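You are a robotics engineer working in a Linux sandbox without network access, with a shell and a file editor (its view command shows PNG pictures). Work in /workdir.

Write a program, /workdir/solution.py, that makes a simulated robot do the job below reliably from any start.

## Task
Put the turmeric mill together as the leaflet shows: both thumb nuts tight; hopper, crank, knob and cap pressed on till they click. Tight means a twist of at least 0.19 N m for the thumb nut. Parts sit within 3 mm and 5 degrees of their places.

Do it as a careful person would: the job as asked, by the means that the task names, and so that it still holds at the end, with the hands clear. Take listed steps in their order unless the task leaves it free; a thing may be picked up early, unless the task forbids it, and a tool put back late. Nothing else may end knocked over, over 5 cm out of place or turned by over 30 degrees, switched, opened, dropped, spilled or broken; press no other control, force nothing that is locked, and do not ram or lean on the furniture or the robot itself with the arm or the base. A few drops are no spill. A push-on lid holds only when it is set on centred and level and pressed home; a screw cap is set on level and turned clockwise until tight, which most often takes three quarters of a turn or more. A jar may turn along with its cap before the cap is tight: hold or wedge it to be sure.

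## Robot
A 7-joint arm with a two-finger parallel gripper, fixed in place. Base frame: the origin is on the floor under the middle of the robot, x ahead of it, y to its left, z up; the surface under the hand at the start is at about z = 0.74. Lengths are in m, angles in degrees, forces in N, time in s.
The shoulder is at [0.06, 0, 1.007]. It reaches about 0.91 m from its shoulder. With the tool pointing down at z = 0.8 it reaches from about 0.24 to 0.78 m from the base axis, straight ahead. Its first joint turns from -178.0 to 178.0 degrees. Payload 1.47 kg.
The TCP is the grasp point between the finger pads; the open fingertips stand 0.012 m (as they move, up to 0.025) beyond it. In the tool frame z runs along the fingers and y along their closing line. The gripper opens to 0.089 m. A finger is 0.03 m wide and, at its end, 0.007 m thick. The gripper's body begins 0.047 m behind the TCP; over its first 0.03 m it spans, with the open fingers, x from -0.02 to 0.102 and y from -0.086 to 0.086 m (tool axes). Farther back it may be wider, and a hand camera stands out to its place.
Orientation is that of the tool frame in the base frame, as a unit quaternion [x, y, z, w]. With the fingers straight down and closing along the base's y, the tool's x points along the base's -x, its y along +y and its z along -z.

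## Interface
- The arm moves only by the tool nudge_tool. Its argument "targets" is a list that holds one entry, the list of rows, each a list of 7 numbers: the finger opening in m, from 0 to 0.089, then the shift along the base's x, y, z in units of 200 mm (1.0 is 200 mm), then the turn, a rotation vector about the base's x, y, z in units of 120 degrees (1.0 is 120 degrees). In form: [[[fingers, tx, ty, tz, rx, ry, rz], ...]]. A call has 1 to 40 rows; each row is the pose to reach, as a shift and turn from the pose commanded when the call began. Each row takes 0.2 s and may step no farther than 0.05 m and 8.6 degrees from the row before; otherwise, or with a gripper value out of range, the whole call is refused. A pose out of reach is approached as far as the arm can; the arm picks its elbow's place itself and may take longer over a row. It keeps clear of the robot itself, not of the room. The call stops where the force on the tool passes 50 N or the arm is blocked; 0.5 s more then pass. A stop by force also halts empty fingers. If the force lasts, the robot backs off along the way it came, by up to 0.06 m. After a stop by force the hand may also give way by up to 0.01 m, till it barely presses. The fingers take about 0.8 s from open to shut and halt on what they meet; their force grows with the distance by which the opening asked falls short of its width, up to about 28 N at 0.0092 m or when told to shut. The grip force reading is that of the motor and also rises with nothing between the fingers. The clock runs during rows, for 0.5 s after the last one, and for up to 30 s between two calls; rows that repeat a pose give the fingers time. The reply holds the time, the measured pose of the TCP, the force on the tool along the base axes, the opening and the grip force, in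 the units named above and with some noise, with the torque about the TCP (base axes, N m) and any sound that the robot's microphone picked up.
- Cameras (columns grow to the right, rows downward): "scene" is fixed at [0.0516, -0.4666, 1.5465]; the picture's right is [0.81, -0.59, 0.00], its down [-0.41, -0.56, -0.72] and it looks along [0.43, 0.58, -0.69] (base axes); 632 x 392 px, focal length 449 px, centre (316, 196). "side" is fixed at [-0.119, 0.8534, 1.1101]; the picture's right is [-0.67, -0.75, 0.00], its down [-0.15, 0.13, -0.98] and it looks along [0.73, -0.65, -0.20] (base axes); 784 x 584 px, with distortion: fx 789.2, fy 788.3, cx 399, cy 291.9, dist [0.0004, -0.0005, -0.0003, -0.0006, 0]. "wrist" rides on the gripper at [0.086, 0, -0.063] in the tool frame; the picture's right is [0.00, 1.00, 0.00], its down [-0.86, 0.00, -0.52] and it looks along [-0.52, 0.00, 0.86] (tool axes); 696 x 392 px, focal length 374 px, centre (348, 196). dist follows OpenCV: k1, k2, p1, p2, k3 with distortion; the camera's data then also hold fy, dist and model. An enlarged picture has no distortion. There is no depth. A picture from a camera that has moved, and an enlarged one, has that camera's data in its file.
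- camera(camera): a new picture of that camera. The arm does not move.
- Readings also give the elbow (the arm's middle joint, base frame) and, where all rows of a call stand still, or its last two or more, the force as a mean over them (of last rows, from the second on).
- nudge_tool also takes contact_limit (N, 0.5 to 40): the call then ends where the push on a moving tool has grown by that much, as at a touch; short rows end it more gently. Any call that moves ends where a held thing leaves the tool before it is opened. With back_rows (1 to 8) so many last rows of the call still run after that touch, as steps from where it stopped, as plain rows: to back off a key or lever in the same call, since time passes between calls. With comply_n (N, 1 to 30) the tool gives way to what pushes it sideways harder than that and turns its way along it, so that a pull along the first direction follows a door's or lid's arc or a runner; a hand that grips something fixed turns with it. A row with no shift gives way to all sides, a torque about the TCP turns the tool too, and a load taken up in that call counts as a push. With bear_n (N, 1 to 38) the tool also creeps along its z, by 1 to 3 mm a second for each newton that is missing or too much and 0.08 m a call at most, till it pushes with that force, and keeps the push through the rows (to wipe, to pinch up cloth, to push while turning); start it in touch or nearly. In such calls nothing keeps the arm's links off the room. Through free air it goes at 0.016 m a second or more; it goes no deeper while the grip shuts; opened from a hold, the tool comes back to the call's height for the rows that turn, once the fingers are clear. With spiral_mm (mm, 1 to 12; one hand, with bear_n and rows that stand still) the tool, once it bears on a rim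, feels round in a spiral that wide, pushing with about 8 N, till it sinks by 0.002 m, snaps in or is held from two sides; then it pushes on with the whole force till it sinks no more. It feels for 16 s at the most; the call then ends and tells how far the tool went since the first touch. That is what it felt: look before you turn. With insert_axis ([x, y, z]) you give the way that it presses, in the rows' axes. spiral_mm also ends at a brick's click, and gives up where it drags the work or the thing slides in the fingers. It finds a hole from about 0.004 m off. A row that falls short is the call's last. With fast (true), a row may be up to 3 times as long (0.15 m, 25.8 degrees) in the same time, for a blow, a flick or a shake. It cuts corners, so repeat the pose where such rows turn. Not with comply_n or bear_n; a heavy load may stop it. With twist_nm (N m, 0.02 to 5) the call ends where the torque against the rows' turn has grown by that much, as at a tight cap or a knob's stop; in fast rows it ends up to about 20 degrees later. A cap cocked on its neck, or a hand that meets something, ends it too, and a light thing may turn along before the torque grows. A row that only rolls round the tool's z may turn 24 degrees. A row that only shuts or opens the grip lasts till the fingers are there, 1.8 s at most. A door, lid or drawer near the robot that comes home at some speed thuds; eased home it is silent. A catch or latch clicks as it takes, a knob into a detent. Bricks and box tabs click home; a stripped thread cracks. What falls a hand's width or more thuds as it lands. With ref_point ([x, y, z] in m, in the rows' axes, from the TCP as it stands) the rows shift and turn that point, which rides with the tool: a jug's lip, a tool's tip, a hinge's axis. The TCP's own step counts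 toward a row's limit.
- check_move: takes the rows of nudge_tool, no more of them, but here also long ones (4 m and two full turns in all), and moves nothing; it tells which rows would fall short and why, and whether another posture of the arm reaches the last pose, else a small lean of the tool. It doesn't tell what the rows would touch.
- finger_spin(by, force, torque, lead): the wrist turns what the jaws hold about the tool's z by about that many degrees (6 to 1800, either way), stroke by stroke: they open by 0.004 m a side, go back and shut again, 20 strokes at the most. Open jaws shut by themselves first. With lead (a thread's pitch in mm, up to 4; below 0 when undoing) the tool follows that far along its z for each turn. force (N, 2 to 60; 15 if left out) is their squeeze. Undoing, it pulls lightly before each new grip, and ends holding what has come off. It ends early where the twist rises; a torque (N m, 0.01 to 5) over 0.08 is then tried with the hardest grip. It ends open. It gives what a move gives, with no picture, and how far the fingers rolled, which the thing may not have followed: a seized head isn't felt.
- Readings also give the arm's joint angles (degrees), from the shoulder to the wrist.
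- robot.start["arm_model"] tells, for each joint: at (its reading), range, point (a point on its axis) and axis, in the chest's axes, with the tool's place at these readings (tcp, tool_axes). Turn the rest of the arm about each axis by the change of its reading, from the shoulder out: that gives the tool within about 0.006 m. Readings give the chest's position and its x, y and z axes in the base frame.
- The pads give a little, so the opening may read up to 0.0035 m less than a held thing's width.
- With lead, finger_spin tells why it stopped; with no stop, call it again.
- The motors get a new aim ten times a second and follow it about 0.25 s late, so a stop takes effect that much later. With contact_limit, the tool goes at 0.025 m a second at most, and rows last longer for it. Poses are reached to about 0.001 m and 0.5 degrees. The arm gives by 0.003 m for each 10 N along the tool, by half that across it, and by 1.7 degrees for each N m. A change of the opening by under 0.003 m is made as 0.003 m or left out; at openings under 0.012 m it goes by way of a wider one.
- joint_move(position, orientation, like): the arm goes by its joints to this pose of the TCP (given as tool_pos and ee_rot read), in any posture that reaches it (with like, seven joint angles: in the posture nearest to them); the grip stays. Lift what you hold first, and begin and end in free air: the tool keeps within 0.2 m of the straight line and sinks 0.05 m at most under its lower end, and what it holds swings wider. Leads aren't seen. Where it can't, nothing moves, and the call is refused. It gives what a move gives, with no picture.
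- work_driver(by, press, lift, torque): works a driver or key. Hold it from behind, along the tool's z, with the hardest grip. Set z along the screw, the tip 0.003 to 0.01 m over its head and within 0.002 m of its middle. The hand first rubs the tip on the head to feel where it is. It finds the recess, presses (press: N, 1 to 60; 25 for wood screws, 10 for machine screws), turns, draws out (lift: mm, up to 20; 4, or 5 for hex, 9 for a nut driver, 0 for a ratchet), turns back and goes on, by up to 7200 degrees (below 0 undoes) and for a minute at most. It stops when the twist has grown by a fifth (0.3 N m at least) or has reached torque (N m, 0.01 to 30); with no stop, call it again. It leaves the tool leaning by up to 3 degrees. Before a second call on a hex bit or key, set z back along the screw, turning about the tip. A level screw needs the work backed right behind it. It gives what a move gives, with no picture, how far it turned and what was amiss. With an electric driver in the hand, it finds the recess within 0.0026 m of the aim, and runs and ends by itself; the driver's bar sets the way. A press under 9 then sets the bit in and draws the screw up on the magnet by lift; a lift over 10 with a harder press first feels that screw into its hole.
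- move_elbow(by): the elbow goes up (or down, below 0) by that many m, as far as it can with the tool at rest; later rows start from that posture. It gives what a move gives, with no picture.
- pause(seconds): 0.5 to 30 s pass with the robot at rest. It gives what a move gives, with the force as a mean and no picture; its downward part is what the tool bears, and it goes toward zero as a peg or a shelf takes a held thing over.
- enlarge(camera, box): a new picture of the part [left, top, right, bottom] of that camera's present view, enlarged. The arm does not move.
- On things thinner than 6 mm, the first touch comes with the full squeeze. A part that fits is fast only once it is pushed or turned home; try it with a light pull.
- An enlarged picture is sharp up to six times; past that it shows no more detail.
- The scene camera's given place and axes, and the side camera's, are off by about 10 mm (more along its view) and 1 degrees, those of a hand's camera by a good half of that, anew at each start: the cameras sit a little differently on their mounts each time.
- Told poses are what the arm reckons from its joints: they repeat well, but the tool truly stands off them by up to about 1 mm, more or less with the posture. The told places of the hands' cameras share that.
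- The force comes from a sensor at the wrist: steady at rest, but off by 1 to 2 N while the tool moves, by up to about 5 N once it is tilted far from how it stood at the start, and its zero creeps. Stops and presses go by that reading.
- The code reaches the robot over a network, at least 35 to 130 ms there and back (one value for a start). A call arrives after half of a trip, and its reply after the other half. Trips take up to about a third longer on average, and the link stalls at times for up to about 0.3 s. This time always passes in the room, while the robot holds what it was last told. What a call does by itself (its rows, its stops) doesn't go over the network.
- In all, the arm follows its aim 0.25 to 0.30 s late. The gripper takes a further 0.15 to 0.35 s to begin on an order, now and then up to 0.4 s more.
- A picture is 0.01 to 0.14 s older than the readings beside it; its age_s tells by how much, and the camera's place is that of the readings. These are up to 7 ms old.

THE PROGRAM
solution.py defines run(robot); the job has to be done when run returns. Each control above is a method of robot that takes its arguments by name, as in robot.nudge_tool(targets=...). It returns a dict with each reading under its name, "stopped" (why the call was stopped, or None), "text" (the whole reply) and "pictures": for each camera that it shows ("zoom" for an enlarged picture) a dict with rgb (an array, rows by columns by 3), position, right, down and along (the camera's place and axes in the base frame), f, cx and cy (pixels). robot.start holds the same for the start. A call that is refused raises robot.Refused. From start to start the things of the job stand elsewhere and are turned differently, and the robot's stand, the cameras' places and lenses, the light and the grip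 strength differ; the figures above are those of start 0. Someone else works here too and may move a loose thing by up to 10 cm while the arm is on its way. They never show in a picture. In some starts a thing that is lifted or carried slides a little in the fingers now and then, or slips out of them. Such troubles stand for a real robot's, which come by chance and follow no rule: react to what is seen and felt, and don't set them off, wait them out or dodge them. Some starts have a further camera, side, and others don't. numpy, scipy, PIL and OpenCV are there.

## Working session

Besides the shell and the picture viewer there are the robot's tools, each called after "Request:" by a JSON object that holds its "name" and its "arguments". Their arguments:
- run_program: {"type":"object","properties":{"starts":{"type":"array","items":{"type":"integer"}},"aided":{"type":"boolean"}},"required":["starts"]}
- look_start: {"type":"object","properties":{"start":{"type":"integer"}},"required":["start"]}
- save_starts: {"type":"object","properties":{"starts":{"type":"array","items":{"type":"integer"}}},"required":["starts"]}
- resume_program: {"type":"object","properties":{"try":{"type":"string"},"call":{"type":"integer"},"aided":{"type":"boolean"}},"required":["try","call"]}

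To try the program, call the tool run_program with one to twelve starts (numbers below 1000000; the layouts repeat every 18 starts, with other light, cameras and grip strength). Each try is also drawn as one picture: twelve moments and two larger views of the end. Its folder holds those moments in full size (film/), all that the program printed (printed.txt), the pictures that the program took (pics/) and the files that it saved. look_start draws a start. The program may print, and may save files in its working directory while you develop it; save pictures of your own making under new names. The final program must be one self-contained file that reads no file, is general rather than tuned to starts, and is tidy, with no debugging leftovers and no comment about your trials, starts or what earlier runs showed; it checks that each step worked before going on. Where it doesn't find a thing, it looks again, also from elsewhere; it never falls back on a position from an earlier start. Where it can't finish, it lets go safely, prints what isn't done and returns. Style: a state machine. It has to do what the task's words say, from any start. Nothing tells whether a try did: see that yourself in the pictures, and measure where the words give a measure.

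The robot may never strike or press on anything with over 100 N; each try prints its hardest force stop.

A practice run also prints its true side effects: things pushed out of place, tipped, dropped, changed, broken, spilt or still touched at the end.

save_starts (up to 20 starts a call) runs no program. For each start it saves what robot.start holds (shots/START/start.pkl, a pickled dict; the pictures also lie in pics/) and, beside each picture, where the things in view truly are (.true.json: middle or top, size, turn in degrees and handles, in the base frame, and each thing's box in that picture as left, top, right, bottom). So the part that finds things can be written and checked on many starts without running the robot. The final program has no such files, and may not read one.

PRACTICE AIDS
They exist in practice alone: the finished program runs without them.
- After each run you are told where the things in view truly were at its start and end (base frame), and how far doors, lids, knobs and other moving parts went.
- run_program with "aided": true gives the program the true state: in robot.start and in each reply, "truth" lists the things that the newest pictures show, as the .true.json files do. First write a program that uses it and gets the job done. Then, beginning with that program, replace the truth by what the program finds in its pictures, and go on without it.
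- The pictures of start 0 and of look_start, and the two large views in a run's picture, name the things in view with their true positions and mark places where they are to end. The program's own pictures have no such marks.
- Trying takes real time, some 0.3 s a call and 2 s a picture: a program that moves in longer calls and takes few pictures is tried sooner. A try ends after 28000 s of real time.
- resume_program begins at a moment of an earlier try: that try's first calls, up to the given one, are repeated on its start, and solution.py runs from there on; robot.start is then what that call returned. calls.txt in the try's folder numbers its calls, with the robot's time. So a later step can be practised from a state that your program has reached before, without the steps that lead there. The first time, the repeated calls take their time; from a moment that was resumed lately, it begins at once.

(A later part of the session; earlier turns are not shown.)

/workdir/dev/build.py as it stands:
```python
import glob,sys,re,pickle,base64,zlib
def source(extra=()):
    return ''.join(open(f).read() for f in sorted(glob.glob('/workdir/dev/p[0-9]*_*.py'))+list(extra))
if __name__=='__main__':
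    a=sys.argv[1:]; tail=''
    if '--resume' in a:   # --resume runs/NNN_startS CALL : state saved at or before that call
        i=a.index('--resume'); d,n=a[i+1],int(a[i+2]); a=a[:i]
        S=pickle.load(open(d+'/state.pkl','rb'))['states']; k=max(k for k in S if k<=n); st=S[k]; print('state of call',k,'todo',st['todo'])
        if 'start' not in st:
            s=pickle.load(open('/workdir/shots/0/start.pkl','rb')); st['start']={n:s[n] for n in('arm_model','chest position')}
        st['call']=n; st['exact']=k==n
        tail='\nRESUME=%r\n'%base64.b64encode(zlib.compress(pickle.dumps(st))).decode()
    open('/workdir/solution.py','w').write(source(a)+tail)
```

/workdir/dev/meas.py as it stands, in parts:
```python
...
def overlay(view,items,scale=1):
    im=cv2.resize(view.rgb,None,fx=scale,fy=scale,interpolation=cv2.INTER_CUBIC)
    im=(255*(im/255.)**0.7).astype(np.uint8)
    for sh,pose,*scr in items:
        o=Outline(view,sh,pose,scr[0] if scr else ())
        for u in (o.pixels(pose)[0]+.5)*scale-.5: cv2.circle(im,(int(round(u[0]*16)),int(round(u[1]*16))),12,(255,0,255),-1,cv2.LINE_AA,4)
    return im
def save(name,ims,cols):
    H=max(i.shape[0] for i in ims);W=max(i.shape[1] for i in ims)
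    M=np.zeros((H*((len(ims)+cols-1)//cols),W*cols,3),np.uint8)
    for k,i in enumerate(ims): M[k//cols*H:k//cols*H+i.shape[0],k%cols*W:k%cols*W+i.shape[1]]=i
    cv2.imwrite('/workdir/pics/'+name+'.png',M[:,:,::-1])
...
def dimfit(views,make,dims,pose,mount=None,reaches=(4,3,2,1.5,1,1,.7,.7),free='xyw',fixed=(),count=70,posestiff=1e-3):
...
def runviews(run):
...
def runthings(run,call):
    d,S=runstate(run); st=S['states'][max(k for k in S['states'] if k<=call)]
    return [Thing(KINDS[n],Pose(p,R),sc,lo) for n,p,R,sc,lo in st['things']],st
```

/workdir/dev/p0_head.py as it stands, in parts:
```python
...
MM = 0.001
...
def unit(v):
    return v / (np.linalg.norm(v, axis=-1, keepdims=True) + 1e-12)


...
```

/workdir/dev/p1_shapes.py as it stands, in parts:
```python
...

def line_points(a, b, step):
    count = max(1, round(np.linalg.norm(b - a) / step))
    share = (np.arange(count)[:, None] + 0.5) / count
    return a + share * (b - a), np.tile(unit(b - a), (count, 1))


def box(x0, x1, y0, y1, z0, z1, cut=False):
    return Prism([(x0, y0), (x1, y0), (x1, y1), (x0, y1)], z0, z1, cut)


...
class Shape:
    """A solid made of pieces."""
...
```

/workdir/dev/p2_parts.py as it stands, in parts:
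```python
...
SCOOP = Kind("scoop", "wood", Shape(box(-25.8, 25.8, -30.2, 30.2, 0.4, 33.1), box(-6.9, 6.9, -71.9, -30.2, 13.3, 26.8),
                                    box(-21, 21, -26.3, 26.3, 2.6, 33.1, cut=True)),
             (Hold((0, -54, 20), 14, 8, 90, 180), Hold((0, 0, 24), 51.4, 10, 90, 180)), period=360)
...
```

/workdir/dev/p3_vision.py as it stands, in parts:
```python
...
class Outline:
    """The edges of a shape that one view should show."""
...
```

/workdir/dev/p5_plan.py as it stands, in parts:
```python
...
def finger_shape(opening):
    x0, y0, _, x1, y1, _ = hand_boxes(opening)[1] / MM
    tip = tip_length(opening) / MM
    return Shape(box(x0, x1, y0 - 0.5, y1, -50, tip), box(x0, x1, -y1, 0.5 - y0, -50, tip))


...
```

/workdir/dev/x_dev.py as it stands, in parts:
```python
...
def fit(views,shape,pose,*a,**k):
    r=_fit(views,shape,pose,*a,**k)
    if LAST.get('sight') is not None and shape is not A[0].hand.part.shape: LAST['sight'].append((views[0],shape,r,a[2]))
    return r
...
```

```bash
cd /workdir; tail -32 runs/022_start0/log.txt | cut -c1-240; ls runs/022_start0/*.jpg | tail -4
```

```text
!! recover the arm was stopped on its way (the held thing left the tool; the commanded pose is now the measured one) #105 157.5 [-176.  -120.8  210.8]
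  search scoop #107 t 160.2
  stock + scoop(0.60,0.26,T180)0.71 - cone burr(0.62,0.24)0.06 s012
Traceback (most recent call last):
  File "solution.py", line 1899, in run
    try: s.run()
         ~~~~~^^
  File "solution.py", line 1434, in run
    state = state()
  File "solution.py", line 1839, in g
    r=f(self,*a,**k)
  File "solution.py", line 1476, in choose
    self.move = self.move_to_seat(parts[0]) or self.move_nearer(parts[0]) or self.make_room(parts[0])
                                               ~~~~~~~~~~~~~~~~^^^^^^^^^^
  File "solution.py", line 1549, in move_nearer
    if self.move_to_seat(after, but) or (depth and after.tilt > 20 and self.move_nearer(after, depth - 1, but)):
                                                                       ~~~~~~~~~~~~~~~~^^^^^^^^^^^^^^^^^^^^^^^
  File "solution.py", line 1547, in move_nearer
    for move in itertools.islice(self.set_downs(part, [tilt]), 14):
                ~~~~~~~~~~~~~~~~^^^^^^^^^^^^^^^^^^^^^^^^^^^^^^^^^^
  File "solution.py", line 1528, in set_downs
    for tilt, grip in itertools.product(tilts, grips or self.planner.grips(part, part.kind.holds, leans, points)):
                                                        ~~~~~~~~~~~~~~~~~~^^^^^^^^^^^^^^^^^^^^^^^^^^^^^^^^^^^^^^
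  File "solution.py", line 1009, in grips
    for hold, yaws in closings(part, holds):
                      ~~~~~~~~^^^^^^^^^^^^^
  File "solution.py", line 948, in closings
    return [(holds[0], (along, along + 180))] + [(ends, (along - 90, along + 90))] * (ends.width < 70)
                                                ~~~~~~~~~~~~~~~~~~~~~~~~~~~~~~~~~~~^~~~~~~~~~~~~~~~~~~
TypeError: can't multiply sequence by non-int of type 'numpy.bool'

END t 166.5 cpu 30.56 todo 14
runs/022_start0/s009_scoop_hover.jpg
runs/022_start0/s010_scoop_hand.jpg
runs/022_start0/s011_scoop_hover.jpg
runs/022_start0/s012_stock.jpg
```

```bash
cd /workdir && head -30 runs/022_start0/log.txt | cut -c1-240 | tail -22; python3 dev/mont.py pics/m1.png 2 1 none runs/022_start0/s012_stock.jpg runs/022_start0/s011_scoop_hover.jpg 2>&1 | tail -2; cat dev/mont.py
```

```text
  inhand [ 0.21  0.01 -0.11] [ 0. -0.  0.] 0.91 [ -0.1  -0.2 102.1] s003
  sight [-0.18 -0.05 88.33] [0.71] s004
   #53 nudge_ 6 t 85.2 [-0.4 -0.1 67. ] F [-0.3  0.1 -1.2] w 36.0  
  inhand [-0.07 -0.01  0.06] [ 0. -0. -0.] 0.92 [-0.3 -0.1 67. ] s005
  measure ring burr 0 [-0.09 -0.42 -0.01] [-0.  -0.5 -0.4] [(-0.0, 0.94), (0.1, 0.93), (8.2, 0.25)] s006
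== pick crank #60 t 91.8 [0.492, 0.185, 0.741] tilt 0 lean 0 cost 0.9 [0.36 0.27 0.74]
  found [-0.   -0.07 -0.07] [ 0.   0.  -0.1] 0.69 s007
   #68 nudge_ 5 t 103.8 [ -61.3 -127.5    2.5] F [-0.5  0.2  0.1] w 37.6  
  set_down crank #70 t 106.7
  inhand [-1.11 -0.05  0.92] [-0.  0.  0.] 0.76 [-144.2 -260.2   13.4] s008
   #75 nudge_ 2 t 114.2 [-144.7 -258.3   -1.3] F [-0.1 -0.4  0.1] w 22.1  
== pick scoop #77 t 117.1 [0.473, 0.303, 0.741] tilt 0 lean 0 cost 0.46 [0.47 0.31 0.74]
  found [ 0.02  0.03 -0.06] [0.  0.  0.1] 0.48 s009
   #85 nudge_ 5 t 127.0 [-179.  -145.6   17.3] F [-0.5  0.3 -0.1] w 67.2  
  set_down scoop #87 t 129.9
  inhand [-0.89  0.19 -4.03] [ 0.  -7.9  0. ] 0.47 [-186.7 -155.4   19. ] s010
   #92 nudge_ 2 t 135.6 [-187.3 -152.9    6.7] F [-0.2  0.7  0.8] w 52.0 stopped in row 5: the force on the tool changed by as much a 
== pick scoop #94 t 138.4 [0.468, 0.311, 0.741] tilt 0 lean 15 cost 2.93 seat
  found [ 0.05 -0.02  0.1 ] [0. 0. 0.] 0.64 s011
   #101 nudge_ 5 t 149.9 [-188.4 -100.8   16.4] F [-0.2 -0.3  0.1] w 30.1  
  slide_in scoop #103 t 153.0
   #105 joint_ t 157.5 [-176.  -120.8  210.8] F [-0.4 -1.3  1.3] w 1.9 the held thing left the tool; the commanded pose is now the  {'heard': 'thud'}
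                                                                     ~~~^^^^^^^^^^^^^
ValueError: invalid literal for int() with base 10: 'none'
import sys
from PIL import Image, ImageDraw
# usage: mont.py out cols scale crop(0/1) files...
out,cols,sc,crop=sys.argv[1],int(sys.argv[2]),float(sys.argv[3]),int(sys.argv[4]); fs=sys.argv[5:]
ims=[]
for f in fs:
    im=Image.open(f).convert('RGB')
    if crop: w,h=im.size; im=im.crop(((w-h)//2,0,(w+h)//2,h))
    im=im.resize((int(im.width*sc),int(im.height*sc)),Image.LANCZOS); ImageDraw.Draw(im).text((3,3),f.split('/')[-1][:-4],fill=(255,255,0)); ims.append(im)
W=max(i.width for i in ims);H=max(i.height for i in ims)
M=Image.new('RGB',(W*cols,H*((len(ims)+cols-1)//cols)))
for k,im in enumerate(ims): M.paste(im,((k%cols)*W,(k//cols)*H))
M.save(out)
```

View /workdir/runs/022_start0/s012_stock.jpg

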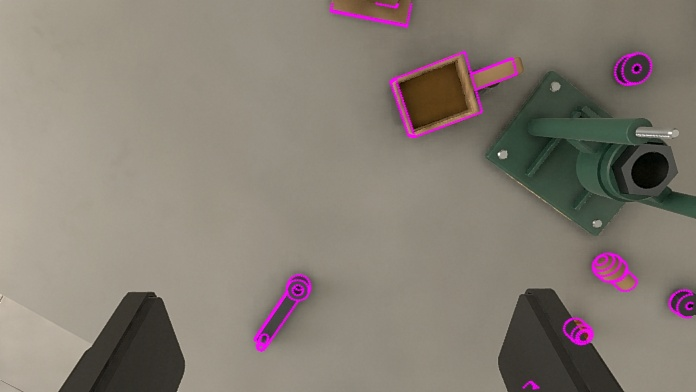

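```bash
cd /workdir && python3 dev/mont.py pics/m1.png 2 1 0 runs/022_start0/s009*.jpg runs/022_start0/s010*.jpg runs/022_start0/s011*.jpg runs/022_start0/s008*.jpg; grep -n -i -B3 "left the tool" runs/013_start0/log.txt runs/015_start0/log.txt | cut -c1-200 | head -30
```

```text
runs/015_start0/log.txt-94-   up t 192.9 [ -2.9   0.  200.5] F [-0.1 -0.1 -0.1] w 82.4 0.0 | None  
runs/015_start0/log.txt-95-   touch t 200.4 [ -0.2   0.3 125.4] F [-0.6  0.   1. ] w 64.3 0.2 | stopped in row 8: the force on the tool changed by as much as was asked; the commanded pose now lies on 
runs/015_start0/log.txt-96-   press t 203.6 [ -0.2   2.7 123.6] F [-12.8  -4.2  38.8] w 65.9 17.7 | None {'heard': 'snap'} 
runs/015_start0/log.txt:97:   touch t 206.8 [ -0.2   1.9 124.3] F [-0.4 -0.1  0. ] w 63.7 0.1 | stopped in row 3: the held thing left the tool; the commanded pose is now the measured one  
--
runs/015_start0/log.txt-99-  found [ 0.45 -0.98 -0.14] [ 0.    0.   -0.21] 0.64
runs/015_start0/log.txt-100-   down t 219.8 [ 187.1 -230.7    3.4] F [-0.4  0.3  0.2] w 41.6 0.0 | None  
runs/015_start0/log.txt-101-   shut t 221.4 [ 187.1 -230.9   -0.1] F [-1.3  0.6  1.8] w 25.9 28.0 | None  
runs/015_start0/log.txt:102:   lifted t 222.6 [ 187.3 -231.1   39.3] F [-0.3 -0.1 -0.4] w 13.6 0.0 | stopped in row 3: the held thing left the tool; the commanded pose is now the measured one  
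--
runs/015_start0/log.txt-229-   shut t 827.5 [ 88.5 -64.8  13. ] F [-0.4 -0.1  0.4] w 24.8 25.4 | None  
runs/015_start0/log.txt-230-   lifted t 828.8 [ 89.1 -64.7  53.3] F [-0.4  0.3 -0.3] w 24.8 24.9 | None  
runs/015_start0/log.txt-231-  inhand [-0.28 -0.57 -0.12] [ 0.53  0.18 -0.36] 0.27
runs/015_start0/log.txt:232:SETBACK the arm was stopped on its way (stopped in row 7: the held thing left the tool; the commanded pose is now the measured one)
```

View /workdir/pics/m1.png

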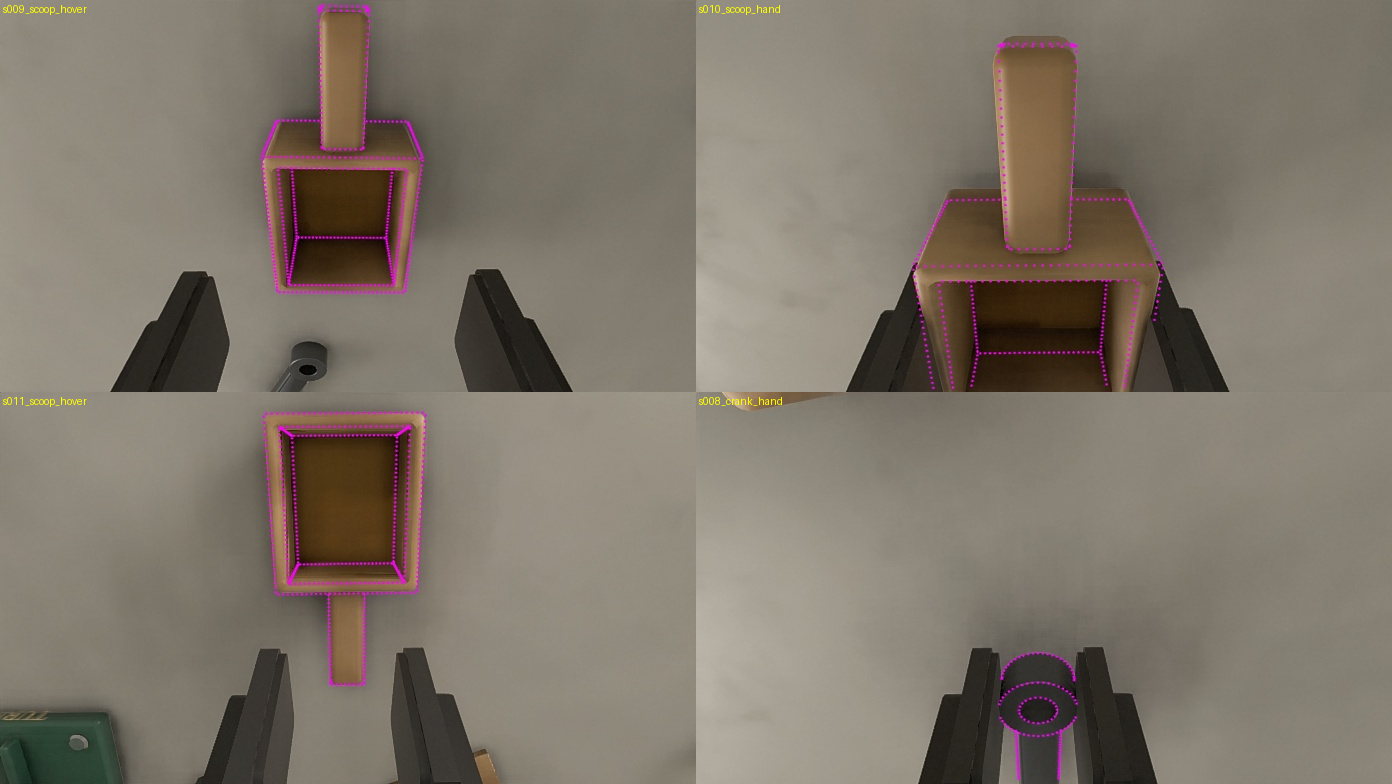

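```bash
cd /workdir && python3 - <<'E'
f='/workdir/dev/p1_shapes.py'
s=open(f).read()
s=s.replace('''def line_points(''','''class Block:
    """A box with rounded edges, which show only where they are its outline."""

    cut = False

    def __init__(self, x0, x1, y0, y1, z0, z1, radius):
        self.hull = box(x0, x1, y0, y1, z0, z1).hull
        self.low, self.high, self.radius = np.array([x0, y0, z0]) * MM, np.array([x1, y1, z1]) * MM, radius * MM
        self.middle, self.core = (self.low + self.high) / 2, (self.high - self.low) / 2 - self.radius

    def depth(self, P):
        beyond = np.abs(P - self.middle) - self.core
        return self.radius - np.linalg.norm(np.maximum(beyond, 0), axis=-1) - np.minimum(beyond.max(-1), 0)

    def edges(self, eye, step):
        for along, sides in itertools.product(np.eye(3), itertools.product((-1, 1), repeat=2)):
            corner = sides[0] * np.roll(along, 1) + sides[1] * np.roll(along, 2)
            middle = self.middle + corner * self.core
            out = unit(np.cross(along, eye - middle))
            out *= np.sign(out @ corner)
            if (out * corner >= 0).all():
                middle = middle + self.radius * out
                yield line_points(middle - along * self.core, middle + along * self.core, step)


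def line_points(''',1)
open(f,'w').write(s)
E
cat > /tmp/a.py <<'E'
exec(open('/workdir/dev/meas.py').read())
V=runviews(22); print(V.calls[18:])
T,st=runthings(22,77); sc=[t for t in T if t.kind is SCOOP][0]
V7=runviews(17)
def make(a,b,h,w,L,h0,h1,ia,ib,fz,r,rh):
    return Shape(*[Block(*sorted((s*a,s*ia)),-b,b,0,h,r) for s in (-1,1)],*[Block(-a,a,*sorted((s*b,s*ib)),0,h,r) for s in (-1,1)],Block(-w,w,-L,-b+2,h0,h1,rh),box(-ia,ia,-ib,ib,fz-.1,fz))
d=dict(a=26,b=30,h=34,w=7,L=72,h0=13,h1=27,ia=21.2,ib=25.8,fz=3,r=1.8,rh=2.5)
views=[V[c] for c in (7,16,19,22,25,28,31,34,37,82,83,65)]+[V7[82]]
views=[v for v in views if Outline(v,sc.shape,sc.pose,[(finger_shape(v.opening),v.tool)]).share>.9]; print(len(views))
p=dimfit(views,make,d,sc.pose,reaches=(2,1.5,1,1,.7,.7),fixed=())
sh=make(**d)
for v in views: print(round(fit([v],sh,p,(1,1,0,0,0,1))[1],2),round(fit([v],SCOOP.shape,p,(1,1,0,0,0,1))[1],2),end=' | ')
ims=[overlay(V[82],[(sh,fit([V[82]],sh,p,(1,1,0,0,0,1))[0])],2)[:700,400:1000],overlay(V7[82],[(sh,fit([V7[82]],sh,p,(1,1,0,0,0,1))[0])],2)[:700,400:1000]]
save('m1',ims,2)
E
python3 /tmp/a.py
```

```text
[65, 66, 74, 82, 83, 91, 98, 99, 111]
7
rms px 0.34 pose [0.4728 0.3033 0.7406] 116.07 {'a': 26.23, 'b': 29.9, 'h': 33.53, 'w': 7.27, 'L': 72.38, 'h0': 12.6, 'h1': 26.9, 'ia': 21.17, 'ib': 26.44, 'fz': 1.72, 'r': 2.46, 'rh': 3.92}
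0.78 0.64 | 0.77 0.63 | 0.65 0.55 | 0.72 0.67 | 0.77 0.49 | 0.77 0.49 | 0.8 0.68 | 
```

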